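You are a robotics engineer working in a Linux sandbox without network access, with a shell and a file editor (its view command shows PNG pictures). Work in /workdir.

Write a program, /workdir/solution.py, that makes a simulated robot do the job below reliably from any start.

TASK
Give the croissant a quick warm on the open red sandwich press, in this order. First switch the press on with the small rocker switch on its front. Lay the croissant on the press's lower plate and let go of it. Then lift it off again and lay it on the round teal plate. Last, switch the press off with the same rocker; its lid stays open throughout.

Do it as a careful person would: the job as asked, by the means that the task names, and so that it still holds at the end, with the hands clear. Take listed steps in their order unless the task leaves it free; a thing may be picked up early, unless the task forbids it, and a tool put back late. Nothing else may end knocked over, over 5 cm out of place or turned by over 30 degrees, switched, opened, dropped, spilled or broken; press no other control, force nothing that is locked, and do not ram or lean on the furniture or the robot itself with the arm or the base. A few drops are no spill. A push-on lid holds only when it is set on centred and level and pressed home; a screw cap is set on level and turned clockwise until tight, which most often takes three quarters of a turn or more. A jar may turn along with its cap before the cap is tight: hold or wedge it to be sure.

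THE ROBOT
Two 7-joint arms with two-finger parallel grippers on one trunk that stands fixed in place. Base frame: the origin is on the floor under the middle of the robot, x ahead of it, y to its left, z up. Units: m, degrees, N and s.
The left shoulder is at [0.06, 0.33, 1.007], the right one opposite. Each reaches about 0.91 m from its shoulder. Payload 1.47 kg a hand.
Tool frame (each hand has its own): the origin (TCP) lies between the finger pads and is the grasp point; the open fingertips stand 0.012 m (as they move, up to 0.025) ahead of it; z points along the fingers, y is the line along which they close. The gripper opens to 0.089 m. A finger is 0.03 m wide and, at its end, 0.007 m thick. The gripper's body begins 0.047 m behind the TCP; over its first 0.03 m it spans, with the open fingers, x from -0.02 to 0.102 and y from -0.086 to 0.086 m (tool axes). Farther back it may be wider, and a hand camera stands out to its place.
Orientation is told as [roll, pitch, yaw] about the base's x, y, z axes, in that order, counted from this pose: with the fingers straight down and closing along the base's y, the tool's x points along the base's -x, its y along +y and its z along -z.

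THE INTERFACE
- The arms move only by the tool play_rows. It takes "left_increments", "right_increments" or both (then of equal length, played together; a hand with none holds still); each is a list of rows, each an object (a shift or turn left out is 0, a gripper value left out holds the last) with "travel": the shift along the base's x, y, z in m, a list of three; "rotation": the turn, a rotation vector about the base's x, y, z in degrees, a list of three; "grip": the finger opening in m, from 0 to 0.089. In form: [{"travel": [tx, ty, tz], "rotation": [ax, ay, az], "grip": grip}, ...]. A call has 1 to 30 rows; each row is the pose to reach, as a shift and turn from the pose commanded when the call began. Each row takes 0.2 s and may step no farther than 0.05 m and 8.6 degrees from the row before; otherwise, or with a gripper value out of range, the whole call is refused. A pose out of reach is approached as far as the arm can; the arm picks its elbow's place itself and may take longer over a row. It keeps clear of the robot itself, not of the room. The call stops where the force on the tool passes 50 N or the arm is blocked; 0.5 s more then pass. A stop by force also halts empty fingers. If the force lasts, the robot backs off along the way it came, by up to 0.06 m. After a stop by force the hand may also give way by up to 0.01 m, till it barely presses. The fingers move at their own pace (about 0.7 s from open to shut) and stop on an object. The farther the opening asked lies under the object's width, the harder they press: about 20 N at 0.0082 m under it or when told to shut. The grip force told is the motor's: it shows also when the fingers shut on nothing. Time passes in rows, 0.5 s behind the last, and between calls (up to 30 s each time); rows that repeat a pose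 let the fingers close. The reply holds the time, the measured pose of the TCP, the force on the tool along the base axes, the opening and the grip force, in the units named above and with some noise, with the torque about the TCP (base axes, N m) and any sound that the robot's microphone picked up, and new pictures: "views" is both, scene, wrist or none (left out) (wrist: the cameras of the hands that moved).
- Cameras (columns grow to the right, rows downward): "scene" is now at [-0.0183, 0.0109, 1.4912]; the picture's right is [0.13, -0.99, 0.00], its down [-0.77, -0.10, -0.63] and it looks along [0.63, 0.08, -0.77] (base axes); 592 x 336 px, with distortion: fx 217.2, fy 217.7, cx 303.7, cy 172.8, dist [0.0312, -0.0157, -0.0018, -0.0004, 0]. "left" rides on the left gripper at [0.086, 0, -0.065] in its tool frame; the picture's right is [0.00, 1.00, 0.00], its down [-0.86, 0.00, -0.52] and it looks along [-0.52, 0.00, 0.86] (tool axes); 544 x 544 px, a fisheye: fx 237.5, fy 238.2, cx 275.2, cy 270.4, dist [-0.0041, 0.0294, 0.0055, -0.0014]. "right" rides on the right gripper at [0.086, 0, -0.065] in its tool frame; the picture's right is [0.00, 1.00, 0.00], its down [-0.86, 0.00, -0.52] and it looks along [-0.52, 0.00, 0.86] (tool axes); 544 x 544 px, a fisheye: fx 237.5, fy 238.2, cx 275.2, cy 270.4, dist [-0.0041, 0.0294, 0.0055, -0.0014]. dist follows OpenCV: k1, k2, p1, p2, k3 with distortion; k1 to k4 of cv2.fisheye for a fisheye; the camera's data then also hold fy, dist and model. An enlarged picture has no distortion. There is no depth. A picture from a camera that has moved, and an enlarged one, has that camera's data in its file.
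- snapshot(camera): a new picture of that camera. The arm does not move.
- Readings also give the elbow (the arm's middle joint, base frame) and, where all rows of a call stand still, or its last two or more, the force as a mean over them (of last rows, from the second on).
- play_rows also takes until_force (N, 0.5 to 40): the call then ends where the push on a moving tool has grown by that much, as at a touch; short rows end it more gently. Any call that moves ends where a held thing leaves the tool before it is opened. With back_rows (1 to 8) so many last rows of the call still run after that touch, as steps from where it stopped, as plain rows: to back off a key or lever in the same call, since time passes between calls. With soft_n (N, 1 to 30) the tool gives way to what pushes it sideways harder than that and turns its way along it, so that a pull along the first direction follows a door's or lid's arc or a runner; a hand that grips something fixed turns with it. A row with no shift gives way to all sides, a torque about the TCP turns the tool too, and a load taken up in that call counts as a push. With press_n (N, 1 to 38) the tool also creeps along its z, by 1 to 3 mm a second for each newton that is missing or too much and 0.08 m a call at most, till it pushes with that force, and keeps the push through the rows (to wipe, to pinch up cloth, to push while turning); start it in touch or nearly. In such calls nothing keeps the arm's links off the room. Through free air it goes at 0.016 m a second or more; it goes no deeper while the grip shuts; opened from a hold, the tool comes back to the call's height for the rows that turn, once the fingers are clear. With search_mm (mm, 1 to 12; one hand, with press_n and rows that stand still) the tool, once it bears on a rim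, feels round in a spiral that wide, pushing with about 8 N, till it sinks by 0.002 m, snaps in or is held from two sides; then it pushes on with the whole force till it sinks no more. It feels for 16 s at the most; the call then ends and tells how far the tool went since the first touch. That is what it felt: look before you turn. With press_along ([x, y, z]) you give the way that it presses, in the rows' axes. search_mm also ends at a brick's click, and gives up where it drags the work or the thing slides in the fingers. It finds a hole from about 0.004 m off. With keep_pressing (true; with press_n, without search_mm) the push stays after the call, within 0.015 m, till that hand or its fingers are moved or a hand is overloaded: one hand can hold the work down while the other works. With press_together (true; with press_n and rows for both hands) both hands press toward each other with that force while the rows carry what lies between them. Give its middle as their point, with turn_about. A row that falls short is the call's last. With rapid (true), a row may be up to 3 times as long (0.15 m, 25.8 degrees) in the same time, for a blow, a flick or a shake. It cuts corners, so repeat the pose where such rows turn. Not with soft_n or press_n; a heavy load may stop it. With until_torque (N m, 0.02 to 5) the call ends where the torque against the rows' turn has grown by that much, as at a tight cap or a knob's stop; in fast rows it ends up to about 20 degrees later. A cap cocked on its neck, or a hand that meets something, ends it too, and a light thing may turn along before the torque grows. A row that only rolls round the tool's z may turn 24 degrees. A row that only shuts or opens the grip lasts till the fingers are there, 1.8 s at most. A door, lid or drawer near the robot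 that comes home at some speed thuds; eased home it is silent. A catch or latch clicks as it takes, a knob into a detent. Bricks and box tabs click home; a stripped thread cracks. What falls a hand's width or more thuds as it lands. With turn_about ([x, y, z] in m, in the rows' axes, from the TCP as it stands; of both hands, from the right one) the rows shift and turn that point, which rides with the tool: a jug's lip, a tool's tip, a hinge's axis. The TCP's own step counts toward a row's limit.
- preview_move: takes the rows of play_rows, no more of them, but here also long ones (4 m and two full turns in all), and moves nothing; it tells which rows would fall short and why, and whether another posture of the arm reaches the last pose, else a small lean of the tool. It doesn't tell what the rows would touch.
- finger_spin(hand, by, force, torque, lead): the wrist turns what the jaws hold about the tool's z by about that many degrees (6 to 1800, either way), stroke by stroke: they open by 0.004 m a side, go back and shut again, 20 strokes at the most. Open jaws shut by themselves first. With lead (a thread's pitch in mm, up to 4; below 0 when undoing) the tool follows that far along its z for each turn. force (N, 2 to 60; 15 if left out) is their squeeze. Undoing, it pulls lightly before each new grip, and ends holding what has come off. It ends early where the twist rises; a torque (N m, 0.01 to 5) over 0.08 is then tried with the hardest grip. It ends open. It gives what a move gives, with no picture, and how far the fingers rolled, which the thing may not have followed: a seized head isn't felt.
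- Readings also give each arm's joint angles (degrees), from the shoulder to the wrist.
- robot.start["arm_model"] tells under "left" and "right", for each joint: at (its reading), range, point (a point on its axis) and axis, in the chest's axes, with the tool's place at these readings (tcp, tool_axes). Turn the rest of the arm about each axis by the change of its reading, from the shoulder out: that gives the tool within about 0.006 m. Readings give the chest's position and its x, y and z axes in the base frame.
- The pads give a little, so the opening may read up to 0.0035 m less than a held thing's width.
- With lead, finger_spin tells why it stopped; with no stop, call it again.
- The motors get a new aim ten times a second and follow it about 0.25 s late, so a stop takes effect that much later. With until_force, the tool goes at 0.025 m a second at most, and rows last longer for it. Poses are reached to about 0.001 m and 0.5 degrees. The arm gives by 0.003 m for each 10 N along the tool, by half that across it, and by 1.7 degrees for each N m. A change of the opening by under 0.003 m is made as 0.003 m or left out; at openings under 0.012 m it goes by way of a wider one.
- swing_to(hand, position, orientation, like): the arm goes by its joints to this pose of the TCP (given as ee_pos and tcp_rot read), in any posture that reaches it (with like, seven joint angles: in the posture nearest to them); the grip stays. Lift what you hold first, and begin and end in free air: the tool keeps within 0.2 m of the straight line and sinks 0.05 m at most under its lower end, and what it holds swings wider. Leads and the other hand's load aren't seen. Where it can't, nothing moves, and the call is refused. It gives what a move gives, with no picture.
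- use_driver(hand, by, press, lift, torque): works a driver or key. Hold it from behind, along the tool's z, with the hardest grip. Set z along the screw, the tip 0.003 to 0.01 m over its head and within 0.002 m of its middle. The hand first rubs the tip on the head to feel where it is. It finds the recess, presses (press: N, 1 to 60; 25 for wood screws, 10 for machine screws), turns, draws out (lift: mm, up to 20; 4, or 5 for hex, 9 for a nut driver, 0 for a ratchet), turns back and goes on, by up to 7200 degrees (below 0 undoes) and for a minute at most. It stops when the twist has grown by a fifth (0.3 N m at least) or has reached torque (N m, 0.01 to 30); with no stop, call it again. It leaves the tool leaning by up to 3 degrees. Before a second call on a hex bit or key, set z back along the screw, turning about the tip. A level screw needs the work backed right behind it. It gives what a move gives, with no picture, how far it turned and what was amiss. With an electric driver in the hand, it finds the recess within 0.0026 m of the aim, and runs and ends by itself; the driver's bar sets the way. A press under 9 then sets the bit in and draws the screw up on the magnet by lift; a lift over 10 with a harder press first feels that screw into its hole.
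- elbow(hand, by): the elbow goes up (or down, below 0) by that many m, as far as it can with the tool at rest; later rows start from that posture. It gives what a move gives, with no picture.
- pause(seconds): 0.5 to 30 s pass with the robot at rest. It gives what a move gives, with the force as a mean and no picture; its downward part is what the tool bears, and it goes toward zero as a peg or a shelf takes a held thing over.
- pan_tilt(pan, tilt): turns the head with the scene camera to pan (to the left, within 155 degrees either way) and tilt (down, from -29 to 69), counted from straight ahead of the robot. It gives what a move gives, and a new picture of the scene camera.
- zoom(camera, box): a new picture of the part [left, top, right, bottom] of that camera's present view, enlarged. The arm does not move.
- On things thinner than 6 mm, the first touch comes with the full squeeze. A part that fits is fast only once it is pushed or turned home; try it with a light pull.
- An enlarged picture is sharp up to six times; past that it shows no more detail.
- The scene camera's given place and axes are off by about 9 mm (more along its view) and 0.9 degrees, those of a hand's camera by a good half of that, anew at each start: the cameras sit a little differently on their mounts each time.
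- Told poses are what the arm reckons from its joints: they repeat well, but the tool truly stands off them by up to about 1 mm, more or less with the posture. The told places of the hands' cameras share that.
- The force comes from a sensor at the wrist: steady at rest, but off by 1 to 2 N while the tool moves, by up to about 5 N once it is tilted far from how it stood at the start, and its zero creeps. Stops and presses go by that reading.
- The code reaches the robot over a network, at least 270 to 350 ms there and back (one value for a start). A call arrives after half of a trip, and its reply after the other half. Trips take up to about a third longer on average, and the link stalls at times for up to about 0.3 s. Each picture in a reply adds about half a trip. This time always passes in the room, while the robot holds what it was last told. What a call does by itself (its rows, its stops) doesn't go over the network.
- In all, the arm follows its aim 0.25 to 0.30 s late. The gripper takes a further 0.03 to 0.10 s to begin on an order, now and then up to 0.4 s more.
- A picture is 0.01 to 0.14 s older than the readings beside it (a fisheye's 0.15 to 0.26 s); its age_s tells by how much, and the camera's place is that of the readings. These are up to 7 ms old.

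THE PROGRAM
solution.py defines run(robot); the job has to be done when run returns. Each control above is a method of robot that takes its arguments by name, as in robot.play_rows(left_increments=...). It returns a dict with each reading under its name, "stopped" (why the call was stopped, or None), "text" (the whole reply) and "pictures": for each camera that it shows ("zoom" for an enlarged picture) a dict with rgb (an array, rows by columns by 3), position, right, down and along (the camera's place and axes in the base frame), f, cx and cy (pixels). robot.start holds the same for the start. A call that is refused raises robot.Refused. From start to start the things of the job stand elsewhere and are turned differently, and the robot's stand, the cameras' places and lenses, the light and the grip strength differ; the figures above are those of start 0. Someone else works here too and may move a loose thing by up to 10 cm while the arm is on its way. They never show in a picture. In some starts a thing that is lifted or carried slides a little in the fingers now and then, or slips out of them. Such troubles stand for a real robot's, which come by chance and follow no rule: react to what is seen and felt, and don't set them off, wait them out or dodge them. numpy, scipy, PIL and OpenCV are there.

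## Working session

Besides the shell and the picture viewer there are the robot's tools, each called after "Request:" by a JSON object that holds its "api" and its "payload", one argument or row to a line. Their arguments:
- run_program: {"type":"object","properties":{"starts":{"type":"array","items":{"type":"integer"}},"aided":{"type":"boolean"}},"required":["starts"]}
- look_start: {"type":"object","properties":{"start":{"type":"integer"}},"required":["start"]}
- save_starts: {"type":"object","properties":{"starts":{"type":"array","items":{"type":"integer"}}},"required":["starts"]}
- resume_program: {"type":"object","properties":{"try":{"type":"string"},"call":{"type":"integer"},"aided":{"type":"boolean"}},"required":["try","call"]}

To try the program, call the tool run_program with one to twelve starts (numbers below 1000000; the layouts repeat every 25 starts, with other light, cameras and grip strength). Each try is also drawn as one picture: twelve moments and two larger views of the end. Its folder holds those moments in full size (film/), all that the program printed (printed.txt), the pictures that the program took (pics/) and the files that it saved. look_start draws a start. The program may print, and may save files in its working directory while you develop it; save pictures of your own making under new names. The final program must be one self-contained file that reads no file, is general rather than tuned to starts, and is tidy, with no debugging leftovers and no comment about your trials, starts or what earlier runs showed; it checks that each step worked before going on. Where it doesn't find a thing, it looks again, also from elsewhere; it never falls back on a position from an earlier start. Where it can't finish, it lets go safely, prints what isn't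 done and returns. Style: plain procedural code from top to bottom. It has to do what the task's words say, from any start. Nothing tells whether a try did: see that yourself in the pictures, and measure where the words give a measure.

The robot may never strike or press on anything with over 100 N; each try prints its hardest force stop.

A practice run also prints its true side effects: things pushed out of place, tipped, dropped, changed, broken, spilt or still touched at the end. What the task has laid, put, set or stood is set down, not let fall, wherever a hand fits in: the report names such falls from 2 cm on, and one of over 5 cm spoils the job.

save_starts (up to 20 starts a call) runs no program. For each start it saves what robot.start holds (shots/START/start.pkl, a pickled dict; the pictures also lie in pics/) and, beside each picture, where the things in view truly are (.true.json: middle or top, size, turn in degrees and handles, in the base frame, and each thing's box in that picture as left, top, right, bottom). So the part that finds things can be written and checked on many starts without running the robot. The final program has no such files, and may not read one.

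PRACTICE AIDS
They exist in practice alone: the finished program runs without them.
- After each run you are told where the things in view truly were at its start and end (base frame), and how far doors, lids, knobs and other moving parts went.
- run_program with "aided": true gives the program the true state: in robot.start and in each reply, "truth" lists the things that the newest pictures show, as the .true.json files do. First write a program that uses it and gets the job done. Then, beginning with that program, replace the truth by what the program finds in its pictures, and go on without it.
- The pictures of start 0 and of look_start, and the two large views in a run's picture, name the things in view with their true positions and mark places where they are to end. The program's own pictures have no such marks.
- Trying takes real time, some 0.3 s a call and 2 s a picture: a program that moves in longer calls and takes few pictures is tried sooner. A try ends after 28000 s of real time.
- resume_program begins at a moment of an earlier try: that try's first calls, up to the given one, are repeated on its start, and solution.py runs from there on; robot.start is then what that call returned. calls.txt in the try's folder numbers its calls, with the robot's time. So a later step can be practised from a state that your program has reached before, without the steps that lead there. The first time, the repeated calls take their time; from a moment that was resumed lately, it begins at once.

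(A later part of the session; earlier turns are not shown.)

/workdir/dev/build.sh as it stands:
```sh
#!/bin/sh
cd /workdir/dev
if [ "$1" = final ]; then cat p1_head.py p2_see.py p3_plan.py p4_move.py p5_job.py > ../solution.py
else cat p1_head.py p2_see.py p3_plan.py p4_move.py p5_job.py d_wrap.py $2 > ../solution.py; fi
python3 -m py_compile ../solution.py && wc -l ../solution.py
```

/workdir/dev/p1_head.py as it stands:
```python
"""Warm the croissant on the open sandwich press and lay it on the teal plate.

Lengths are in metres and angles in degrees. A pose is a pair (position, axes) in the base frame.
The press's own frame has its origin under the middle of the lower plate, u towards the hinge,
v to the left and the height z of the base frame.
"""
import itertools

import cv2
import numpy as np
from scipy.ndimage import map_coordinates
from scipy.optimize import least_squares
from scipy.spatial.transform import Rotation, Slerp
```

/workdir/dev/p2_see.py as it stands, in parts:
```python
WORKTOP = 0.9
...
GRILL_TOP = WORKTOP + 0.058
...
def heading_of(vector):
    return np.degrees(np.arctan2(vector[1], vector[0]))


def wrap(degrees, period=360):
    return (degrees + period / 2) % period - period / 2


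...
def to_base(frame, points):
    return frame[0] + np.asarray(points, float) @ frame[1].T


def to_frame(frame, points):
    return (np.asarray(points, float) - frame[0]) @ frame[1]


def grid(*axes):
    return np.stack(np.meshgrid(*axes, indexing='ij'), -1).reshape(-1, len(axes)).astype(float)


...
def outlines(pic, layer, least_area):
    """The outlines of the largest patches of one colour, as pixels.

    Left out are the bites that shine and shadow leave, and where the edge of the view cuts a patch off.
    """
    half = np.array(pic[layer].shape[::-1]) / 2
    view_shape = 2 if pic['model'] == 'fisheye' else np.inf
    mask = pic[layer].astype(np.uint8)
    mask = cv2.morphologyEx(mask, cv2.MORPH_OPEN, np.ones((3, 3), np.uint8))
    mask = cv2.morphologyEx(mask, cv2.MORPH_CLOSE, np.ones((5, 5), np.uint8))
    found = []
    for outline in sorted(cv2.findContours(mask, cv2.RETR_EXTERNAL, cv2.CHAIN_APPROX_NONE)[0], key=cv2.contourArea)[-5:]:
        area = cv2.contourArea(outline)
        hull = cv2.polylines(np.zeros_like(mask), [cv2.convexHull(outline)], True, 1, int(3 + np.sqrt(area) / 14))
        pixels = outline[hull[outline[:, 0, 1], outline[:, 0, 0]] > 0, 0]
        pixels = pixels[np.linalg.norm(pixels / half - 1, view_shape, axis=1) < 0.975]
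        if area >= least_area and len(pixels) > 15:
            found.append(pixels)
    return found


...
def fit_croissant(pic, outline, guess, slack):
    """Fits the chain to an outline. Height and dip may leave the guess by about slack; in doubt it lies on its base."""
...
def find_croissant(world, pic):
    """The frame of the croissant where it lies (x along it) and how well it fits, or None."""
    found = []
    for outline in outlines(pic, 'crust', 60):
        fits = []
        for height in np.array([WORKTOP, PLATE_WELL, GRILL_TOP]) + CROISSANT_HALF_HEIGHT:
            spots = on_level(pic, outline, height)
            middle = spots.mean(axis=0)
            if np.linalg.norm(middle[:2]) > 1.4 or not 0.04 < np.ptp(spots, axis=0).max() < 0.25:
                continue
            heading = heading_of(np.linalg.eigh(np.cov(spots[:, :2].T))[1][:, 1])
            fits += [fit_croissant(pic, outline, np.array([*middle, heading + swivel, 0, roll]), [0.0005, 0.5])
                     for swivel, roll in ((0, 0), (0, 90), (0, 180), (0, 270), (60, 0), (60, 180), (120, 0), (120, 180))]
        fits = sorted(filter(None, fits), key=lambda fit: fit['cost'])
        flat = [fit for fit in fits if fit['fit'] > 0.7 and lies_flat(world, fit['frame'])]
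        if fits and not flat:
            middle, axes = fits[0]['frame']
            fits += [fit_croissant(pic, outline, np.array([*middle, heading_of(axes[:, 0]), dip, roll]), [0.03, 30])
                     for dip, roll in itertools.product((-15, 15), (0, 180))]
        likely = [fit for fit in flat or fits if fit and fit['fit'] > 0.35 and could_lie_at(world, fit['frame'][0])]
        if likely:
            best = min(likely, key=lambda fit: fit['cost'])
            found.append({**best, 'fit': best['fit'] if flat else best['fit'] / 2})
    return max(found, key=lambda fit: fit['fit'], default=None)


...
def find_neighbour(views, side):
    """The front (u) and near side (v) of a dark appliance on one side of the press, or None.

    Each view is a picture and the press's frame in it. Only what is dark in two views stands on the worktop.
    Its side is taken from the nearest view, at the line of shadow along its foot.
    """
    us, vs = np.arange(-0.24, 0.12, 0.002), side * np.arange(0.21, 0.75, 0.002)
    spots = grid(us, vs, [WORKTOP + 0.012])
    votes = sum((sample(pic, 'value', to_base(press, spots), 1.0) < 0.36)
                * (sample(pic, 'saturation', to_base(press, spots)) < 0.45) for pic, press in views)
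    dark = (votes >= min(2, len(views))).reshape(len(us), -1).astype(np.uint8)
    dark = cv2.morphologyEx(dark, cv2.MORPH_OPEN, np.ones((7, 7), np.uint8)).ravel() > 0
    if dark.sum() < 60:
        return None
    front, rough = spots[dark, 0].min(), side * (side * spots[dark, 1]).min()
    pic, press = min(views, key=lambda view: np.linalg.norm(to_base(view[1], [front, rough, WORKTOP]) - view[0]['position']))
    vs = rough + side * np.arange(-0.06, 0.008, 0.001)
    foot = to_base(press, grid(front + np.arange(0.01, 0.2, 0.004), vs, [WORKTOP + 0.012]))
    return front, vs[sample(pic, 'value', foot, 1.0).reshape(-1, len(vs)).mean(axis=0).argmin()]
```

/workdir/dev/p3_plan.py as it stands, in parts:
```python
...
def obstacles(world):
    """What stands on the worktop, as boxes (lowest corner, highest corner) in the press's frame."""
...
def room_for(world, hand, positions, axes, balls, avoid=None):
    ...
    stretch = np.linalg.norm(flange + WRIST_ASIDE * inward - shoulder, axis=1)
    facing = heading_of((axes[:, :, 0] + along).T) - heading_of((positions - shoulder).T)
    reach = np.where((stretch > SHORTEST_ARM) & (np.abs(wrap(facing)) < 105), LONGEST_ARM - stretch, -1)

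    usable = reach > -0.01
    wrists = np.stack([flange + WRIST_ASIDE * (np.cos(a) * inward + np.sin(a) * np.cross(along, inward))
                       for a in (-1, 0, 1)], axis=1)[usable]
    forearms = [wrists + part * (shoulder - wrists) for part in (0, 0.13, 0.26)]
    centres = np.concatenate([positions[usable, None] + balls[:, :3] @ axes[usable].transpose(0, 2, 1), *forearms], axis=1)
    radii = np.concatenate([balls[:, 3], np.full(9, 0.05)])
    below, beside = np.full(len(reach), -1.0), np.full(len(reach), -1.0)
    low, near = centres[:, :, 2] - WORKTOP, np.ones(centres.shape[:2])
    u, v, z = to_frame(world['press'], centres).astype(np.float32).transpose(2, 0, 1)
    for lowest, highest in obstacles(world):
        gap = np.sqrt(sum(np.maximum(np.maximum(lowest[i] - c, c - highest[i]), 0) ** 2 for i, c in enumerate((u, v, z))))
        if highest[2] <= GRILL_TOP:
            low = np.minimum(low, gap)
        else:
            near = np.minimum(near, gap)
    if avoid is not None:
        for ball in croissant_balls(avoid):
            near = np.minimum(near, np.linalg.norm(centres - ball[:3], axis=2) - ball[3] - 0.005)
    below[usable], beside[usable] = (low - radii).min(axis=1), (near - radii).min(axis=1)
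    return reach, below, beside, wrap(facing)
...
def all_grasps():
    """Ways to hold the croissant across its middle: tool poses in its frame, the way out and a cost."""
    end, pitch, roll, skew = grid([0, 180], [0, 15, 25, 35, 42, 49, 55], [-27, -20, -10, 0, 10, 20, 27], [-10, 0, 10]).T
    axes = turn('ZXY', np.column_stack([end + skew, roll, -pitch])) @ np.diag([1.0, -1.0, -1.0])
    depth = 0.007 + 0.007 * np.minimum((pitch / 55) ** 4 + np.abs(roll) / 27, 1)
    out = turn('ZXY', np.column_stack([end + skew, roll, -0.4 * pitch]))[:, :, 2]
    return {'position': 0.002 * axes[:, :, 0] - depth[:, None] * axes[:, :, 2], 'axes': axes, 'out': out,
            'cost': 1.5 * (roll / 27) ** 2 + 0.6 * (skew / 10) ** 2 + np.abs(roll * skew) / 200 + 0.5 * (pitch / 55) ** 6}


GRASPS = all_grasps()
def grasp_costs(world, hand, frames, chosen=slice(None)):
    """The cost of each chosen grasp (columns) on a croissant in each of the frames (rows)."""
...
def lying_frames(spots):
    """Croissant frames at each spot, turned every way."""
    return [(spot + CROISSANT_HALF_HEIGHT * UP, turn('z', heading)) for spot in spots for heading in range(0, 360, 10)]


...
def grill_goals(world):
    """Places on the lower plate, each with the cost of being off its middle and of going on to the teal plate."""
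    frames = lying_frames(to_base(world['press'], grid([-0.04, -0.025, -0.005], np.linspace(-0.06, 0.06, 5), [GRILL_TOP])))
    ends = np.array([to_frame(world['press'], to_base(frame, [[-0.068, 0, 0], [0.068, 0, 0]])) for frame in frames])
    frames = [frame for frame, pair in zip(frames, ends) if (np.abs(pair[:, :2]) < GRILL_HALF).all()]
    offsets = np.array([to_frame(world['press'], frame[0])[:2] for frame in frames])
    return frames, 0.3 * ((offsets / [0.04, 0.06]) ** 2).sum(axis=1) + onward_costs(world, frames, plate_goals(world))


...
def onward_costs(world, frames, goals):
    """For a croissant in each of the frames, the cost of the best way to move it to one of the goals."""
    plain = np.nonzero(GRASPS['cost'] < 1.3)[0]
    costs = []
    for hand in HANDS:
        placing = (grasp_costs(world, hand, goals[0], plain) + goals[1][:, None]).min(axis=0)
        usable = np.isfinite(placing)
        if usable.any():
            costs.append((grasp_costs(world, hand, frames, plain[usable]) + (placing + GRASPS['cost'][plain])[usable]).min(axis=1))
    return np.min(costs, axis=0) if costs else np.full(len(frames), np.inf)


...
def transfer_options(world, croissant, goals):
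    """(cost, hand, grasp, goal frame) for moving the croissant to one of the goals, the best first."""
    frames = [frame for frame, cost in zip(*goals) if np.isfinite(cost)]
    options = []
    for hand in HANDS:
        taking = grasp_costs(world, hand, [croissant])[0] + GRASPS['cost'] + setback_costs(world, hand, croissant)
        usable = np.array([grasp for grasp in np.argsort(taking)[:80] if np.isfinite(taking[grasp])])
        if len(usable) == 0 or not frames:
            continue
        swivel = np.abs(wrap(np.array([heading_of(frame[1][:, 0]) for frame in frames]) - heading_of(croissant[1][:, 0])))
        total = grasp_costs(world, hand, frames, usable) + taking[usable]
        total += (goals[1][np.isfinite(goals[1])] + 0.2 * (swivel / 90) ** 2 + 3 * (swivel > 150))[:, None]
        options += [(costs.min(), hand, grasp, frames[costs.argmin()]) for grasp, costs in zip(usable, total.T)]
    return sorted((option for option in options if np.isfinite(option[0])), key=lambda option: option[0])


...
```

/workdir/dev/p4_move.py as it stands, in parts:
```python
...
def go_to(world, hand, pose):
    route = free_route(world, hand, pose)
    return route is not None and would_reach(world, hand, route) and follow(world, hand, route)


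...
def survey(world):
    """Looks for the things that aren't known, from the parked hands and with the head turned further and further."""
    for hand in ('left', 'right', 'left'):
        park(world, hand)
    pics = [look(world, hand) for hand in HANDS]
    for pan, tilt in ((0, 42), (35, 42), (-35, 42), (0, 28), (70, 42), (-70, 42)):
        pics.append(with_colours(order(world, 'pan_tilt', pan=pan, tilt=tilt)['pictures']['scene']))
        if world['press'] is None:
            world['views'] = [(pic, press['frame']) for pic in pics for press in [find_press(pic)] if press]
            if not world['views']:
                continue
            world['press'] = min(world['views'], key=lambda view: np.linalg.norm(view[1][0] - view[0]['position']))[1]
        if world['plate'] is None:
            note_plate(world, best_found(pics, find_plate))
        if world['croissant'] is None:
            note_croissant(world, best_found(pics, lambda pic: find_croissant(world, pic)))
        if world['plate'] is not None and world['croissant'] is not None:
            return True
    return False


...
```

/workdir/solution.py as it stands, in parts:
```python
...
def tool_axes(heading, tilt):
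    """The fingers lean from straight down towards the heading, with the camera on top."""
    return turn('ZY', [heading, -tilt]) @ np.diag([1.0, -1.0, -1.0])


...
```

```bash
cd /workdir/dev && cat p5_job.py
```

```text
# ---------------------------------------------------------------- moving the croissant

def carrying_route(world, hand, grasp, start, goal):
    """A low route for the hand with the croissant in it, from a pose to just over a goal frame, or None."""
    pose = GRASPS['position'][grasp], GRASPS['axes'][grasp]
    balls = np.vstack([hand_balls(0.06), croissant_balls((to_frame(pose, np.zeros(3)), pose[1].T))])
    return find_route(world, hand, start, shifted(grasp_pose(goal, grasp), CARRY_HEIGHT * UP), balls, low=True)


def choose_transfer(world, goals):
    """The best (hand, grasp, goal frame) that the arm can carry out from where it is, or None."""
    for _, hand, grasp, goal in transfer_options(world, world['croissant'], goals)[:25]:
        make_way_for(world, hand)
        set_fingers(world, hand, OPEN)
        taking = grasp_pose(world['croissant'], grasp)
        approach = free_route(world, hand, grasp_pose(world['croissant'], grasp, HOVER))
        carry = carrying_route(world, hand, grasp, shifted(taking, CARRY_HEIGHT * UP), goal)
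        leaving = [grasp_pose(goal, grasp), grasp_pose(goal, grasp, HOVER)]
        if approach and carry and would_reach(world, hand, [*approach[1::2], taking, *carry[1::2], *leaving]):
            return hand, grasp, goal
    return None


def choose_goal(world, hand, grasp, goals):
    """The best goal frame that the hand can carry the croissant to as it holds it now, or None."""
    swivels = [degrees_between(grasp_pose(frame, grasp), pose_of(world, hand)) for frame in goals[0]]
    costs = grasp_costs(world, hand, goals[0], [grasp])[:, 0] + goals[1] + 0.2 * (np.array(swivels) / 90) ** 2
    for index in np.argsort(costs)[:min(6, np.isfinite(costs).sum())]:
        route = carrying_route(world, hand, grasp, pose_of(world, hand), goals[0][index])
        if route and would_reach(world, hand, [*route, grasp_pose(goals[0][index], grasp)]):
            return goals[0][index]
    return None


def reach_round(world, hand, grasp):
    """Lowers the open fingers round the croissant by stages, and after each checks that it still lies in between."""
    planned = world['croissant']
    if not note_loose_things(world, look(world, hand)) or not is_near(world['croissant'], planned, 0.03, 20):
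        return False
    for out, step in ((0.04, 0.003), (0.02, GENTLE_STEP), (0.0, GENTLE_STEP)):
        expected = world['croissant']
        if not is_near(expected, planned, 0.003, 3) and np.isinf(grasp_costs(world, hand, [expected], [grasp])[0, 0]):
            return False
        if not follow(world, hand, [grasp_pose(expected, grasp, out)], step, until_force=2.5):
            return False
        seen = note_croissant(world, track_croissant(look(world, hand), expected))
        if not seen or not is_near(world['croissant'], expected, 0.012, 15):
            return False
    return True


def settled_grip(world, hand):
    """The grip force once the fingers have come to rest."""
    for _ in range(5):
        width = world['readings'][f'{hand}_gripper_width']
        stopped = order(world, 'pause', seconds=0.5)['stopped']
        if not stopped and abs(world['readings'][f'{hand}_gripper_width'] - width) < 0.001:
            break
    return world['readings'][f'{hand}_gripper_force']


def squeeze(world, hand):
    """Closes the fingers to a soft hold, and a little more while that is slack. False if nothing is between them."""
    for tighter in (0, 0.003, 0.006, 0.009):
        set_fingers(world, hand, SOFT_HOLD - tighter)
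        force = settled_grip(world, hand)
        if force > SLACK_GRIP:
            break
    return force > 0.8


def take_hold(world, hand, grasp):
    """Goes to the croissant and takes it in the fingers. If that fails, the open hand withdraws."""
    if not go_to(world, hand, grasp_pose(world['croissant'], grasp, HOVER)):
        return False
    hovering = pose_of(world, hand)
    if reach_round(world, hand, grasp) and squeeze(world, hand):
        world['held'] = look(world, hand)['crust'] > 0
        return True
    set_fingers(world, hand, OPEN)
    follow(world, hand, [hovering], 0.008)
    return False


def looks_held(world, hand):
    """Whether the croissant fills the hand camera's view much as it did when it was taken."""
    return look(world, hand)['crust'][world['held']].mean() > 0.75


def is_holding(world, hand):
    """Soft food springs back against the fingers while it is between them. Where it barely does, the camera decides."""
    return world['readings'][f'{hand}_gripper_force'] > SURE_GRIP or looks_held(world, hand)


def lift(world, hand):
    """Raises the croissant off what it lies on. True if it has come along with the fingers."""
    raised = shifted(pose_of(world, hand), CARRY_HEIGHT * UP)
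    for _ in range(3):
        if follow(world, hand, [raised], 0.005) or not is_holding(world, hand):
            break
    return world['readings'][f'{hand}_gripper_force'] > EMPTY_GRIP and looks_held(world, hand)


def carry_to(world, hand, grasp, goal, goals_of):
    """Carries the croissant to just over its goal, and on to a new goal if the teal plate is no longer where it was."""
    for _ in range(4):
        route = carrying_route(world, hand, grasp, pose_of(world, hand), goal)
        arrived = route is not None and follow(world, hand, route, CARRY_STEP)
        if not is_holding(world, hand):
            return
        if np.linalg.norm((goal[0] - world['plate'])[:2]) < PLATE_RADIUS:
            for camera in (hand, other(hand), 'scene'):
                if note_plate(world, find_plate(look(world, camera))):
                    break
            arrived = arrived and np.linalg.norm((goal[0] - world['plate'])[:2]) < 0.01
        if arrived:
            return
        goals = goals_of(world)
        goal = (choose_goal(world, hand, grasp, goals) or choose_goal(world, hand, grasp, stopovers(world, goals))
                or choose_goal(world, hand, grasp, ([world['croissant']], np.zeros(1))))
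        if goal is None:
            return


def set_down(world, hand, grasp):
    """Lowers the croissant straight down till the surface takes its weight. False if it has left the fingers."""
    pose = pose_of(world, hand)
    middle = pose[0] - pose[1] @ GRASPS['axes'][grasp].T @ GRASPS['position'][grasp]
    end = shifted(pose, (support_height(world, middle) + CROISSANT_HALF_HEIGHT - 0.002 - middle[2]) * UP)
    for force in (1.8, 3):
        if is_holding(world, hand) and pose_of(world, hand)[0][2] > end[0][2] + 0.008:
            follow(world, hand, [end], GENTLE_STEP, until_force=force)
    return is_holding(world, hand)


def let_go(world, hand, grasp):
    """Opens the fingers and draws them out along the way that this grasp comes in."""
    set_fingers(world, hand, OPEN)
    pose = pose_of(world, hand)
    follow(world, hand, [shifted(pose, HOVER * pose[1] @ GRASPS['axes'][grasp].T @ GRASPS['out'][grasp])], 0.008)


def over_croissant(world, behind):
    """The spot of the press's frame that lies just over the croissant, this far behind its middle."""
    middle, axes = world['croissant']
    return to_frame(world['press'], middle) + [behind, 0, CROISSANT_HALF_HEIGHT + 0.012 + 0.058 * abs(axes[2, 0])]


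def lower_lightly(world, hand, end):
    """Lowers the fingers to a pose, or till they rest on something that doesn't give way."""
    unloaded = world['readings'][f'{hand}_contact_force'][2]
    for _ in range(4):
        arrived = follow(world, hand, [end], GENTLE_STEP, until_force=2.5)
        if arrived or world['readings'][f'{hand}_contact_force'][2] > unloaded + 1.3:
            break


def draw_forward(world):
    """Draws a croissant that is too hemmed in or too far for a grasp towards the robot, with the shut fingertips.

    False if there is no way to do so.
    """
    u = to_frame(world['press'], world['croissant'][0])[0]
    support = support_height(world, world['croissant'][0])
    way = u + 0.035 if support == GRILL_TOP else max(u + 0.205, 0.05)
    for behind in (0.033, 0.015, 0):
        pusher = choose_pusher(world, LOWEST_EDGE, over_croissant(world, behind), range(-60, 61, 15))
        if pusher:
            break
    if pusher is None or way < 0.015 or u - way < WORKTOP_EDGE + 0.08:
        return False
    hand, lean = pusher
    make_way_for(world, hand)
    set_fingers(world, hand, OPEN)
    if go_to(world, hand, pushing_pose(world, lean, LOWEST_EDGE, over_croissant(world, -0.02) + HOVER * UP)):
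        note_loose_things(world, look(world, hand))
    spot = over_croissant(world, behind)
    set_fingers(world, hand, 0)
    if go_to(world, hand, pushing_pose(world, lean, LOWEST_EDGE, spot + 0.02 * UP)):
        lower_lightly(world, hand, pushing_pose(world, lean, LOWEST_EDGE, [*spot[:2], support + 0.034]))
        follow(world, hand, [shifted(pose_of(world, hand), -way * world['press'][1][:, 0])], 0.003, until_force=4)
        follow(world, hand, [shifted(pose_of(world, hand), 0.08 * UP)], 0.008, until_force=10)
    set_fingers(world, hand, OPEN)
    return find_again(world, hand)


def transfer(world, goals_of):
    """One go at moving the croissant to the best of some goals, or else to a place from where that can be done.

    True if the fingers set it down and it was then found again.
    """
    goals = goals_of(world)
    choice = choose_transfer(world, goals) or choose_transfer(world, stopovers(world, goals))
    if choice is None:
        if not draw_forward(world):
            world['croissant'] = None
            survey(world)
        return False
    hand, grasp, goal = choice
    taking = grasp_pose(world['croissant'], grasp)
    lifted = laid = False
    if take_hold(world, hand, grasp):
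        lifted = lift(world, hand)
        if lifted:
            carry_to(world, hand, grasp, goal, goals_of)
        laid = set_down(world, hand, grasp)
        let_go(world, hand, grasp)
    if not lifted:
        world['setbacks'][hand].append(taking)
    return find_again(world, hand) and laid


def on_grill(world):
    u, v, _ = to_frame(world['press'], world['croissant'][0])
    return abs(u) < GRILL_HALF[0] - 0.04 and abs(v) < GRILL_HALF[1] - 0.05 and lies_flat(world, world['croissant'])


def on_plate(world):
    return np.linalg.norm((world['croissant'][0] - world['plate'])[:2]) < 0.025


def lay_croissant(world, goals_of, is_there):
    """Moves the croissant till it is seen to lie at its goal, set down there by the fingers."""
    for _ in range(10):
        if world['croissant'] is None:
            break
        if transfer(world, goals_of) and is_there(world):
            return True
    return False


# ---------------------------------------------------------------- the rocker switch

def push_rocker(world, hand, lean, spot, force):
    """Lowers the shut fingertips to a spot in front of the rocker, pushes till the force has grown, and withdraws."""
    before = pushing_pose(world, lean, LEADING_EDGE, spot)
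    above = shifted(before, HOVER * UP)
    set_fingers(world, hand, 0)
    if not go_to(world, hand, above):
        return
    if follow(world, hand, [before], 0.002, until_force=2.5):
        depths = [*np.arange(0.001, 0.0245, 0.001), 0.02, 0.016]
        poses = [shifted(before, depth * world['press'][1][:, 0]) for depth in depths]
        order(world, 'play_rows', **rows_for(world, hand, poses), until_force=force, back_rows=2)
        follow(world, hand, [before], 0.005)
    follow(world, hand, [above], 0.01)


def switch_press(world, on):
    """Pushes the rocker's lower half for on or its upper half for off, firmer each time, till the pilot lamp agrees."""
    height = ROCKER_MIDDLE + (-ROCKER_LEVER if on else ROCKER_LEVER)
    for force, aside in ((12, 0), (16, 0), (16, 0.003), (16, -0.003), (25, 0), (38, 0)):
        spot = np.array([ROCKER_FACE - 0.008, world['rocker'] + aside, height])
        pusher = choose_pusher(world, LEADING_EDGE, spot)
        if pusher is None:
            if world['croissant'] is None:
                return False
            transfer(world, lambda now: stopovers(now, grill_goals(now)))
            continue
        hand, lean = pusher
        if inspect_press(world, hand, world['rocker'] + 0.02) and choose_pusher(world, LEADING_EDGE, spot):
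            spot[1] = world['rocker'] + aside
            push_rocker(world, hand, lean, spot, force)
        pic = inspect_press(world, hand, world['rocker'] + 0.02)
        if pic and (lamp_glow(pic, world['press'], world['rocker']) > LAMP_LIT) == on:
            return True
    return False


# ---------------------------------------------------------------- the job

def warm_and_serve(world):
    """The steps between switching on and switching off. Gives those that aren't done."""
    if not lay_croissant(world, grill_goals, on_grill):
        return ['warming the croissant on the press', 'laying it on the teal plate']
    order(world, 'pause', seconds=WARMING_SECONDS)
    if not lay_croissant(world, plate_goals, on_plate):
        return ['laying the croissant on the teal plate']
    return []


def run(robot):
    world = {'robot': robot, 'readings': robot.start, 'camera_shift': {hand: np.zeros(3) for hand in HANDS},
             'press': None, 'rocker': None, 'plate': None, 'croissant': None, 'neighbours': [], 'views': [],
             'held': None, 'setbacks': {hand: [] for hand in HANDS}}
    if not get_bearings(world):
        not_done = ['any step, as the press, its rocker, the croissant or the teal plate was not found']
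    elif not switch_press(world, on=True):
        not_done = ['switching the press on, and all later steps']
    else:
        not_done = warm_and_serve(world)
        if not switch_press(world, on=False):
            not_done.append('switching the press off')
    for hand in HANDS:
        park(world, hand)
    if not_done:
        print('Not done: ' + '; '.join(not_done) + '.')
    else:
        print('The croissant was warmed and lies on the teal plate; the press is off.')
```

```bash
cd /workdir && awk 'length>120{print FILENAME": "FNR": "length}' solution.py; python3 - <<'E'
import ast,re
src=open('solution.py').read()
t=ast.parse(src)
names=[]
for n in t.body:
    if isinstance(n,ast.FunctionDef): names.append(n.name)
    elif isinstance(n,ast.Assign):
        for x in n.targets: names.append(x.id)
for n in names:
    if len(re.findall(r'\b'+n+r'\b',src))<2: print('unused',n)
E
python3 -m pyflakes solution.py 2>&1 | head; grep -n -i -E "truth|open\(|debug|trial|start [0-9]" solution.py
```

```text
solution.py: 148: 121
solution.py: 332: 121
solution.py: 371: 125
solution.py: 447: 123
solution.py: 453: 122
solution.py: 480: 122
solution.py: 511: 123
solution.py: 536: 131
solution.py: 559: 122
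solution.py: 805: 122
solution.py: 808: 123
unused run
python3.13: No module named pyflakes
```

```bash
cd /workdir && ls; ls runs 2>/dev/null | tail -3; cat dev/lg.sh; cat dev/summ.py | head -40
```

```text
__pycache__
dev
pics
runs
shots
solution.py
start0
039_start520
039_start521
039_start522
#!/bin/sh
# lg.sh RUN PATTERN N: compact log from the first match on
f=/workdir/runs/$1/log.txt; n=$(grep -n "$2" $f | head -1| cut -d: -f1)
sed -n "$n,\$p" $f | sed -E 's/ J \[[^]]*\]//; s/STOP stopped in row ([0-9]+) \([a-z ]*\): /STOP \1 /; s/play_rows //; s/ cost:[0-9.]*//' | grep -v "go_to True\|picture\|choose_transfer  (\|=> let_go\|find_again\|camera_shift\|find_plate\|^ *reach_round\|^ *squeeze\|^ *lift\|^ *set_down\|^ *let_go" | cut -c1-190 | sed 's/^ *//' | head -n $3
import sys,glob,re,os
for d in sorted(sum([glob.glob(f'/workdir/runs/{a}*') for a in sys.argv[1:]],[]),key=lambda d:(d.split('/')[-1][:3],int(d.split('start')[-1]))):
    L=open(d+'/log.txt').read()
    g=lambda p:re.findall(p,L)
    print(os.path.basename(d),'t',g(r' t(\d+)\.')[-1],'|',open(d+'/printed.txt').read().strip()[:18],'| push',len(g(r'\n\s*push_rocker')),'click',len(g('heard: .*click')),'lamp',[round(float(x),2) for x in g(r'lamp_glow (\S+)')],
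      '| tr',''.join(x[0] for x in g(r'=> transfer (\w+)')),[h[0]+re.sub(r'[ .]+',',',x.strip(' .')) for h,x in g(r'choose_transfer \((\w+),.*\[\s*\d+\.([^\]]*)\]')],
      'held',*g(r'looks_held \w+ (\S+)'),'fmax',max([float(x) for x in g(r' w 0\.0[4-6]\d* ([0-9.]+)')]+[0]),'| rr',''.join(x[0] for x in g(r'=> reach_round (\w+)')),'| short',len(g('would fall short')),'goF',len(g('go_to False')),'ref',len(g('REFUSED')),'surv',len(g('=> survey')),'regoal',len(g('=> choose_goal')),
      '|',set(x[:50] for x in g(r'STOP [^:]*: (.*)') if 'force on the tool changed' not in x) or '',set(x for x in g(r'heard: (.*)') if x!='click') or '','TRACEBACK' if 'Traceback' in L else '')
```

```bash
cd /workdir/dev && mkdir -p bak5 && cp p*.py bak5/ && python3 - <<'E'
def rep(f,a,b):
    s=open(f).read(); assert s.count(a)==1,(f,a); open(f,'w').write(s.replace(a,b))
rep('p2_see.py',"""    found = []
    for outline in sorted(cv2.findContours(mask, cv2.RETR_EXTERNAL, cv2.CHAIN_APPROX_NONE)[0], key=cv2.contourArea)[-5:]:
""","""    patches = cv2.findContours(mask, cv2.RETR_EXTERNAL, cv2.CHAIN_APPROX_NONE)[0]
    found = []
    for outline in sorted(patches, key=cv2.contourArea)[-5:]:
""") if "findContours" in open('p2_see.py').read() else rep('p1_head.py',"""    found = []
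    for outline in sorted(cv2.findContours(mask, cv2.RETR_EXTERNAL, cv2.CHAIN_APPROX_NONE)[0], key=cv2.contourArea)[-5:]:
""","""    patches = cv2.findContours(mask, cv2.RETR_EXTERNAL, cv2.CHAIN_APPROX_NONE)[0]
    found = []
    for outline in sorted(patches, key=cv2.contourArea)[-5:]:
""")
rep('p2_see.py',"""            fits += [fit_croissant(pic, outline, np.array([*middle, heading + swivel, 0, roll]), [0.0005, 0.5])
                     for swivel, roll in ((0, 0), (0, 90), (0, 180), (0, 270), (60, 0), (60, 180), (120, 0), (120, 180))]
""","""            ways = (0, 0), (0, 90), (0, 180), (0, 270), (60, 0), (60, 180), (120, 0), (120, 180)
            fits += [fit_croissant(pic, outline, np.array([*middle, heading + swivel, 0, roll]), [0.0005, 0.5])
                     for swivel, roll in ways]
""")
rep('p2_see.py',"""    pic, press = min(views, key=lambda view: np.linalg.norm(to_base(view[1], [front, rough, WORKTOP]) - view[0]['position']))
""","""    corner = [front, rough, WORKTOP]
    pic, press = min(views, key=lambda view: np.linalg.norm(to_base(view[1], corner) - view[0]['position']))
""")
rep('p3_plan.py',"""    centres = np.concatenate([positions[usable, None] + balls[:, :3] @ axes[usable].transpose(0, 2, 1), *forearms], axis=1)
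""","""    gripper = positions[usable, None] + balls[:, :3] @ axes[usable].transpose(0, 2, 1)
    centres = np.concatenate([gripper, *forearms], axis=1)
""")
rep('p3_plan.py',"""    u, v, z = to_frame(world['press'], centres).astype(np.float32).transpose(2, 0, 1)
    for lowest, highest in obstacles(world):
        gap = np.sqrt(sum(np.maximum(np.maximum(lowest[i] - c, c - highest[i]), 0) ** 2 for i, c in enumerate((u, v, z))))
""","""    uvz = to_frame(world['press'], centres).astype(np.float32).transpose(2, 0, 1)
    for lowest, highest in obstacles(world):
        gap = np.sqrt(sum(np.maximum(np.maximum(lowest[i] - c, c - highest[i]), 0) ** 2 for i, c in enumerate(uvz)))
""")
rep('p3_plan.py',"""    end, pitch, roll, skew = grid([0, 180], [0, 15, 25, 35, 42, 49, 55], [-27, -20, -10, 0, 10, 20, 27], [-10, 0, 10]).T
""","""    end, pitch, roll, skew = grid([0, 180], [0, 15, 25, 35, 42, 49, 55], [-27, -20, -10, 0, 10, 20, 27], [-10, 0, 10]).T
""")
rep('p3_plan.py',"""    return {'position': 0.002 * axes[:, :, 0] - depth[:, None] * axes[:, :, 2], 'axes': axes, 'out': out,
            'cost': 1.5 * (roll / 27) ** 2 + 0.6 * (skew / 10) ** 2 + np.abs(roll * skew) / 200 + 0.5 * (pitch / 55) ** 6}
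""","""    cost = 1.5 * (roll / 27) ** 2 + 0.6 * (skew / 10) ** 2 + np.abs(roll * skew) / 200 + 0.5 * (pitch / 55) ** 6
    return {'position': 0.002 * axes[:, :, 0] - depth[:, None] * axes[:, :, 2], 'axes': axes, 'out': out, 'cost': cost}
""")
rep('p3_plan.py',"""    frames = lying_frames(to_base(world['press'], grid([-0.04, -0.025, -0.005], np.linspace(-0.06, 0.06, 5), [GRILL_TOP])))
""","""    spots = grid([-0.04, -0.025, -0.005], np.linspace(-0.06, 0.06, 5), [GRILL_TOP])
    frames = lying_frames(to_base(world['press'], spots))
""")
rep('p3_plan.py',"""            costs.append((grasp_costs(world, hand, frames, plain[usable]) + (placing + GRASPS['cost'][plain])[usable]).min(axis=1))
""","""            taking = grasp_costs(world, hand, frames, plain[usable]) + GRASPS['cost'][plain[usable]]
            costs.append((taking + placing[usable]).min(axis=1))
""")
rep('p3_plan.py',"""        swivel = np.abs(wrap(np.array([heading_of(frame[1][:, 0]) for frame in frames]) - heading_of(croissant[1][:, 0])))
""","""        headings = np.array([heading_of(frame[1][:, 0]) for frame in frames])
        swivel = np.abs(wrap(headings - heading_of(croissant[1][:, 0])))
""")
rep('p4_move.py',"""            world['press'] = min(world['views'], key=lambda view: np.linalg.norm(view[1][0] - view[0]['position']))[1]
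""","""            world['press'] = min(world['views'], key=lambda view: np.linalg.norm(view[1][0] - view[0]['position']))[1]
""")
E
./build.sh final; awk 'length>120{print FNR": "$0}' ../solution.py
```

```text
1157 ../solution.py
812:     """Looks at the press's front from close by, and measures where the hand's camera sits. Gives the picture, or None."""
815:     if not go_to(world, hand, (to_base(world['press'], [-0.24, v, WORKTOP + 0.14]), world['press'][1] @ tool_axes(0, 40))):
```

```bash
cd /workdir/dev && python3 summ.py 039 | cut -c1-330; ./lg.sh 039_start521 "choose_transfer (" 70 | cut -c1-170
```

```text
039_start510 t 191 | The croissant was  | push 2 click 2 lamp [0.31, 0.01] | tr TT ['r42,0,0', 'l49,0,0'] held 0.99 0.99 fmax 3.4 | rr TT | short 0 goF 0 ref 0 surv 1 regoal 0 |   
039_start511 t 198 | The croissant was  | push 2 click 2 lamp [0.5, 0.01] | tr FTT ['r35,0,0', 'r35,0,0', 'l49,0,0'] held 0.98 0.98 fmax 3.6 | rr FTT | short 0 goF 0 ref 0 surv 1 regoal 0 |   
039_start512 t 215 | The croissant was  | push 2 click 2 lamp [0.35, 0.02] | tr FTT ['r42,0,0', 'r42,0,0', 'r49,0,0'] held 0.98 0.44 0.44 0.44 0.44 0.97 0.98 fmax 4.5 | rr TTT | short 0 goF 0 ref 0 surv 1 regoal 0 | {'the held thing left the tool; the commanded pose i'}  
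039_start514 t 205 | The croissant was  | push 2 click 2 lamp [0.58, 0.0] | tr FTT ['r42,0,0', 'r42,0,0', 'l49,0,0'] held 0.99 0.99 fmax 3.6 | rr FTT | short 0 goF 0 ref 0 surv 1 regoal 0 |   
039_start515 t 198 | The croissant was  | push 2 click 2 lamp [0.43, 0.0] | tr TT ['r42,0,0', 'l42,0,0'] held 0.99 0.98 fmax 4.0 | rr TT | short 0 goF 0 ref 0 surv 1 regoal 0 |   
039_start516 t 190 | The croissant was  | push 2 click 2 lamp [0.54, 0.03] | tr TT ['l42,0,0', 'l42,0,0'] held 0.99 0.99 fmax 4.5 | rr TT | short 0 goF 0 ref 0 surv 1 regoal 0 |   
039_start517 t 230 | The croissant was  | push 2 click 2 lamp [0.41, 0.01] | tr FTT ['l49,10,0', 'l55,0,0', 'l55,0,0'] held 0.98 0.75 0.75 0.75 0.75 0.97 0.98 fmax 3.8 | rr TTT | short 0 goF 0 ref 0 surv 1 regoal 0 |   
039_start518 t 210 | The croissant was  | push 2 click 2 lamp [0.4, 0.01] | tr TT ['l42,0,0', 'l42,0,0'] held 0.98 0.98 fmax 3.8 | rr TT | short 0 goF 0 ref 0 surv 1 regoal 0 |   
039_start519 t 194 | The croissant was  | push 2 click 2 lamp [0.3, 0.02] | tr TT ['r55,10,0', 'l55,0,0'] held 0.98 0.98 fmax 3.1 | rr TT | short 0 goF 0 ref 0 surv 1 regoal 0 |   
039_start520 t 229 | The croissant was  | push 2 click 2 lamp [0.47, 0.01] | tr FFTT ['r42,0,0', 'l42,0,0', 'l42,0,0', 'l42,0,0'] held 0.99 0.37 0.37 0.37 0.37 0.99 0.99 fmax 3.9 | rr TFTT | short 0 goF 0 ref 0 surv 1 regoal 0 | {'the held thing left the tool; the commanded pose i'}  
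039_start521 t 171 | The croissant was  | push 2 click 2 lamp [0.42, 0.01] | tr TT ['r49,-10,0', 'r49,0,0'] held 0.98 0.98 fmax 11.1 | rr TT | short 0 goF 0 ref 0 surv 1 regoal 0 | {'the held thing left the tool; the commanded pose i'}  
039_start522 t 191 | The croissant was  | push 2 click 2 lamp [0.5, 0.01] | tr TT ['l42,0,0', 'l42,0,0'] held 0.94 0.99 fmax 3.6 | rr TT | short 0 goF 0 ref 0 surv 1 regoal 0 |   
=> choose_transfer (right,259,<[0.8625, -0.0791, 0.985] [-160, 0, 0]>) [180.  49. -10.   0.] 
#32 t61.0 right n11 <[0.8202, -0.3086, 0.9977] [50, -48, 165]> F [0.0, -0.9, 0.9] w 0.0888 0.0  
find_croissant {frame:<[0.8562, -0.303, 0.9269] [-141, 0, 0]> fit:1}  
#34 t64.5 right n9 <[0.8336, -0.3114, 0.9738] [51, -48, 165]> F [-0.2, -0.1, 0.0] w 0.0888 0.0  
track_croissant {frame:<[0.8562, -0.303, 0.9269] [-141, 0, 0]> fit:1}  
#36 t68.4 right n13 <[0.8398, -0.3093, 0.9562] [51, -48, 165]> F [0.3, -0.6, 0.3] w 0.0888 0.0  
track_croissant {frame:<[0.8562, -0.3039, 0.9268] [-141, 0, 0]> fit:1}  
#38 t72.5 right n14 <[0.8484, -0.308, 0.9378] [50, -48, 165]> F [0.0, -0.4, 0.5] w 0.0888 0.1  
track_croissant {frame:<[0.8567, -0.3034, 0.9267] [-140, 0, 0]> fit:0.8437}  
=> reach_round True  
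#40 t74.3 right n1 <[0.8477, -0.3082, 0.9389] [50, -48, 165]> F [-0.2, -0.1, 2.4] w 0.0553 6.8  
#41 t75.6 pause right 0.0549 5.1 [-0.03, -0.03, 2.79] 
=> squeeze True  
#43 t78.1 right n6 <[0.8479, -0.308, 0.9633] [50, -48, 165]> F [0.3, -0.5, -0.2] w 0.0549 4.2  
looks_held True 0.98 
=> lift True  
carry_to  right 259 <[0.8625, -0.0791, 0.985] [-160, 0, 0]> grill_goals
#45 t83.5 right n20 <[0.8533, -0.081, 1.02] [31, -48, 165]> F [0.2, -1.0, 0.1] w 0.0549 4.9  
=> carry_to None  
#46 t88.0 right n18 <[0.8535, -0.0809, 0.9973] [31, -48, 165]> F [-0.5, -1.1, 0.4] w 0.0549 5.1  STOP 18 the force on the tool changed by as much as was asked; the comman
=> set_down True  
#47 t89.2 right n1 <[0.8535, -0.0809, 0.9973] [31, -48, 165]> F [-0.2, -1.0, 0.2] w 0.0888 0.0  
#48 t91.8 right n9 <[0.8291, -0.0783, 1.0573] [31, -48, 165]> F [0.3, -0.6, 0.3] w 0.0888 0.1  
find_croissant {frame:<[0.8632, -0.08, 0.9853] [20, 0, 0]> fit:0.9799}  
=> transfer True  
=> lay_croissant True  
#50 t96.5 pause 
lay_croissant  plate_goals on_plate
transfer  plate_goals
=> choose_transfer (right,262,<[0.6789, 0.2314, 0.933] [-140, 0, 0]>) [180.  49.   0.   0.] 
#53 t98.5 right n2 <[0.8364, -0.0892, 1.0559] [20, -49, 180]> F [0.1, -1.0, 0.9] w 0.0888 0.2  
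find_croissant {frame:<[0.8632, -0.0802, 0.9854] [20, 0, 0]> fit:0.9797}  
#55 t102.0 right n9 <[0.8434, -0.0874, 1.0315] [20, -49, 180]> F [0.1, -0.6, 0.9] w 0.0888 0.0  
track_croissant {frame:<[0.8632, -0.0803, 0.9856] [-160, 0, 0]> fit:0.9844}  
#57 t106.0 right n13 <[0.8497, -0.0852, 1.0134] [19, -49, -180]> F [0.2, -0.9, 0.7] w 0.0888 0.0  
track_croissant {frame:<[0.8641, -0.0798, 0.9858] [-160, 0, 0]> fit:0.9861}  
#59 t110.1 right n14 <[0.8579, -0.0821, 0.9947] [20, -49, 180]> F [0.1, -1.0, 0.9] w 0.0888 0.0  
track_croissant {frame:<[0.8648, -0.08, 0.9859] [-159, 0, 0]> fit:0.8833}  
=> reach_round True  
#61 t112.9 right n1 <[0.8571, -0.0826, 0.9949] [20, -49, 180]> F [0.2, -0.7, 0.7] w 0.0568 11.1  STOP 1 the held thing left the tool; the commanded pose is now the measur
#62 t114.2 pause right 0.0549 4.5 [-0.05, -0.49, 1.25] 
#63 t115.6 pause right 0.0549 4.1 [0.01, -0.34, 1.62] 
=> squeeze True  
#65 t118.1 right n6 <[0.8567, -0.082, 1.0203] [20, -49, 180]> F [0.2, -0.7, -0.3] w 0.0549 4.2  
looks_held True 0.98 
=> lift True  
carry_to  right 262 <[0.6789, 0.2314, 0.933] [-140, 0, 0]> plate_goals
#67 t124.6 right n26 <[0.6733, 0.2271, 0.9668] [40, -49, -180]> F [0.0, -0.4, -0.1] w 0.0549 4.1  
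=> carry_to None  
#69 t129.4 right n18 <[0.674, 0.2262, 0.9451] [40, -49, -180]> F [0.0, -0.9, 0.8] w 0.0549 4.3  STOP 17 the force on the tool changed by as much as was asked; the command
=> set_down True  
#70 t130.8 right n1 <[0.674, 0.2262, 0.9451] [40, -49, -180]> F [-0.1, -1.1, 0.6] w 0.0888 0.0  
#71 t133.6 right n9 <[0.6566, 0.2126, 1.0061] [40, -49, -180]> F [0.0, -0.7, 0.4] w 0.0888 0.1  
find_croissant {frame:<[0.6798, 0.2327, 0.9329] [-140, 0, 0]> fit:1}  
=> transfer True  
=> lay_croissant True  
switch_press  on=False
inspect_press  right -0.09025
#74 t138.7 right n15 <[0.6277, -0.1379, 1.0401] [0, -40, 180]> F [0.2, 0.1, 0.0] w 0.0888 0.0  
find_press {frame:<[0.8688, -0.0497, -0.0] [-1, 0, 0]> fit:0.8969606}  
find_rocker -0.11  
find_croissant {frame:<[0.6829, 0.2387, 0.933] [-135, 0, 0]> fit:0.9279}  
=> inspect_press pic  
push_rocker  right (0,25) [-0.131, -0.11, 0.935] 12
#76 t141.5 right n1 <[0.6277, -0.1375, 1.0404] [0, -40, 180]> F [0.1, -0.4, 0.4] w 0.0 22.4  
#78 t143.4 right n4 <[0.7128, -0.1579, 1.0166] [-1, -25, -180]> F [-0.3, -1.2, 1.0] w 0.0 22.0  
#79 t150.0 right n28 <[0.7122, -0.1585, 0.9601] [-1, -25, 180]> F [-0.3, -0.4, -0.1] w 0.0 22.1  
#80 t151.9 right n5 <[0.7126, -0.158, 0.9518] [-1, -25, 180]> F [0.3, -0.3, 0.3] w 0.0 22.3  
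#81 t157.1 right n26 <[0.7169, -0.1585, 0.9517] [-1, -25, -180]> F [-0.3, -0.7, 0.4] w 0.0 22.5   heard: click
#82 t158.1 right n1 <[0.7128, -0.1584, 0.951] [-1, -25, -180]> F [0.2, 0.0, 0.6] w 0.0 22.7  
```

```bash
cd /workdir/runs && ls 039_start521; grep -il "dent\|squash\|spoil" */*.txt | head; echo; grep -h -o -E " w 0\.0[4-6][0-9]* [0-9.]+" */log.txt | awk '$3>6.5{print}' | sort -k3 -n | tail -30; grep -h -o -E " w 0\.0[4-6][0-9]* [0-9.]+" */log.txt | wc -l
```

```text
calls.txt
data.pkl
film
film.png
log.txt
pics
printed.txt
solution.py

 w 0.0589 7.3
 w 0.0605 7.3
 w 0.0615 7.3
 w 0.0612 7.4
 w 0.0615 7.4
 w 0.0615 7.4
 w 0.0532 7.5
 w 0.0611 7.5
 w 0.0496 7.7
 w 0.0588 7.9
 w 0.0596 7.9
 w 0.0533 8.0
 w 0.0571 8.0
 w 0.0603 8.0
 w 0.0629 8.5
 w 0.0612 8.6
 w 0.0533 8.7
 w 0.0496 9.0
 w 0.0551 9.5
 w 0.0529 10.6
 w 0.0568 11.1
 w 0.0455 11.8
 w 0.0608 12.4
 w 0.057 12.5
 w 0.0514 13.1
 w 0.0531 13.2
 w 0.0584 13.2
 w 0.0448 14.2
 w 0.0507 19.3
 w 0.0511 19.6
2223
```

```bash
cd /workdir/dev && python3 - <<'E'
def rep(f,a,b):
    s=open(f).read(); assert s.count(a)==1,(f,a); open(f,'w').write(s.replace(a,b))
rep('p4_move.py','''    """Looks at the press's front from close by, and measures where the hand's camera sits. Gives the picture, or None."""
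''','''    """A picture of the press's front from close by, or None. It also shows where the hand's camera sits."""
''')
rep('p4_move.py','''    if not go_to(world, hand, (to_base(world['press'], [-0.24, v, WORKTOP + 0.14]), world['press'][1] @ tool_axes(0, 40))):
''','''    viewpoint = to_base(world['press'], [-0.24, v, WORKTOP + 0.14]), world['press'][1] @ tool_axes(0, 40)
    if not go_to(world, hand, viewpoint):
''')
E
./build.sh final; awk 'length>120{print FNR": "$0}' ../solution.py; grep -n "grip" ../runs/00[1-6]*/printed.txt | head -20
```

```text
1158 ../solution.py
../runs/003_start0/printed.txt:9:left_gripper_width: 0.0888
../runs/003_start0/printed.txt:10:left_gripper_force: 0.1
../runs/003_start0/printed.txt:17:right_gripper_width: 0.0888
../runs/003_start0/printed.txt:18:right_gripper_force: 0.0
../runs/003_start0/printed.txt:29:left_gripper_width: 0.0888
../runs/003_start0/printed.txt:30:left_gripper_force: 0.1
../runs/003_start0/printed.txt:37:right_gripper_width: 0.0888
../runs/003_start0/printed.txt:38:right_gripper_force: 0.1
../runs/003_start0/printed.txt:49:left_gripper_width: 0.0888
../runs/003_start0/printed.txt:50:left_gripper_force: 0.1
../runs/003_start0/printed.txt:57:right_gripper_width: 0.0888
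../runs/003_start0/printed.txt:58:right_gripper_force: 0.0
../runs/003_start0/printed.txt:71:left_gripper_width: 0.0888
../runs/003_start0/printed.txt:72:left_gripper_force: 0.0
../runs/003_start0/printed.txt:79:right_gripper_width: 0.0888
../runs/003_start0/printed.txt:80:right_gripper_force: 0.1
../runs/003_start0/printed.txt:93:left_gripper_width: 0.0888
../runs/003_start0/printed.txt:94:left_gripper_force: 0.0
../runs/003_start0/printed.txt:101:right_gripper_width: 0.0
../runs/003_start0/printed.txt:102:right_gripper_force: 16.3
```

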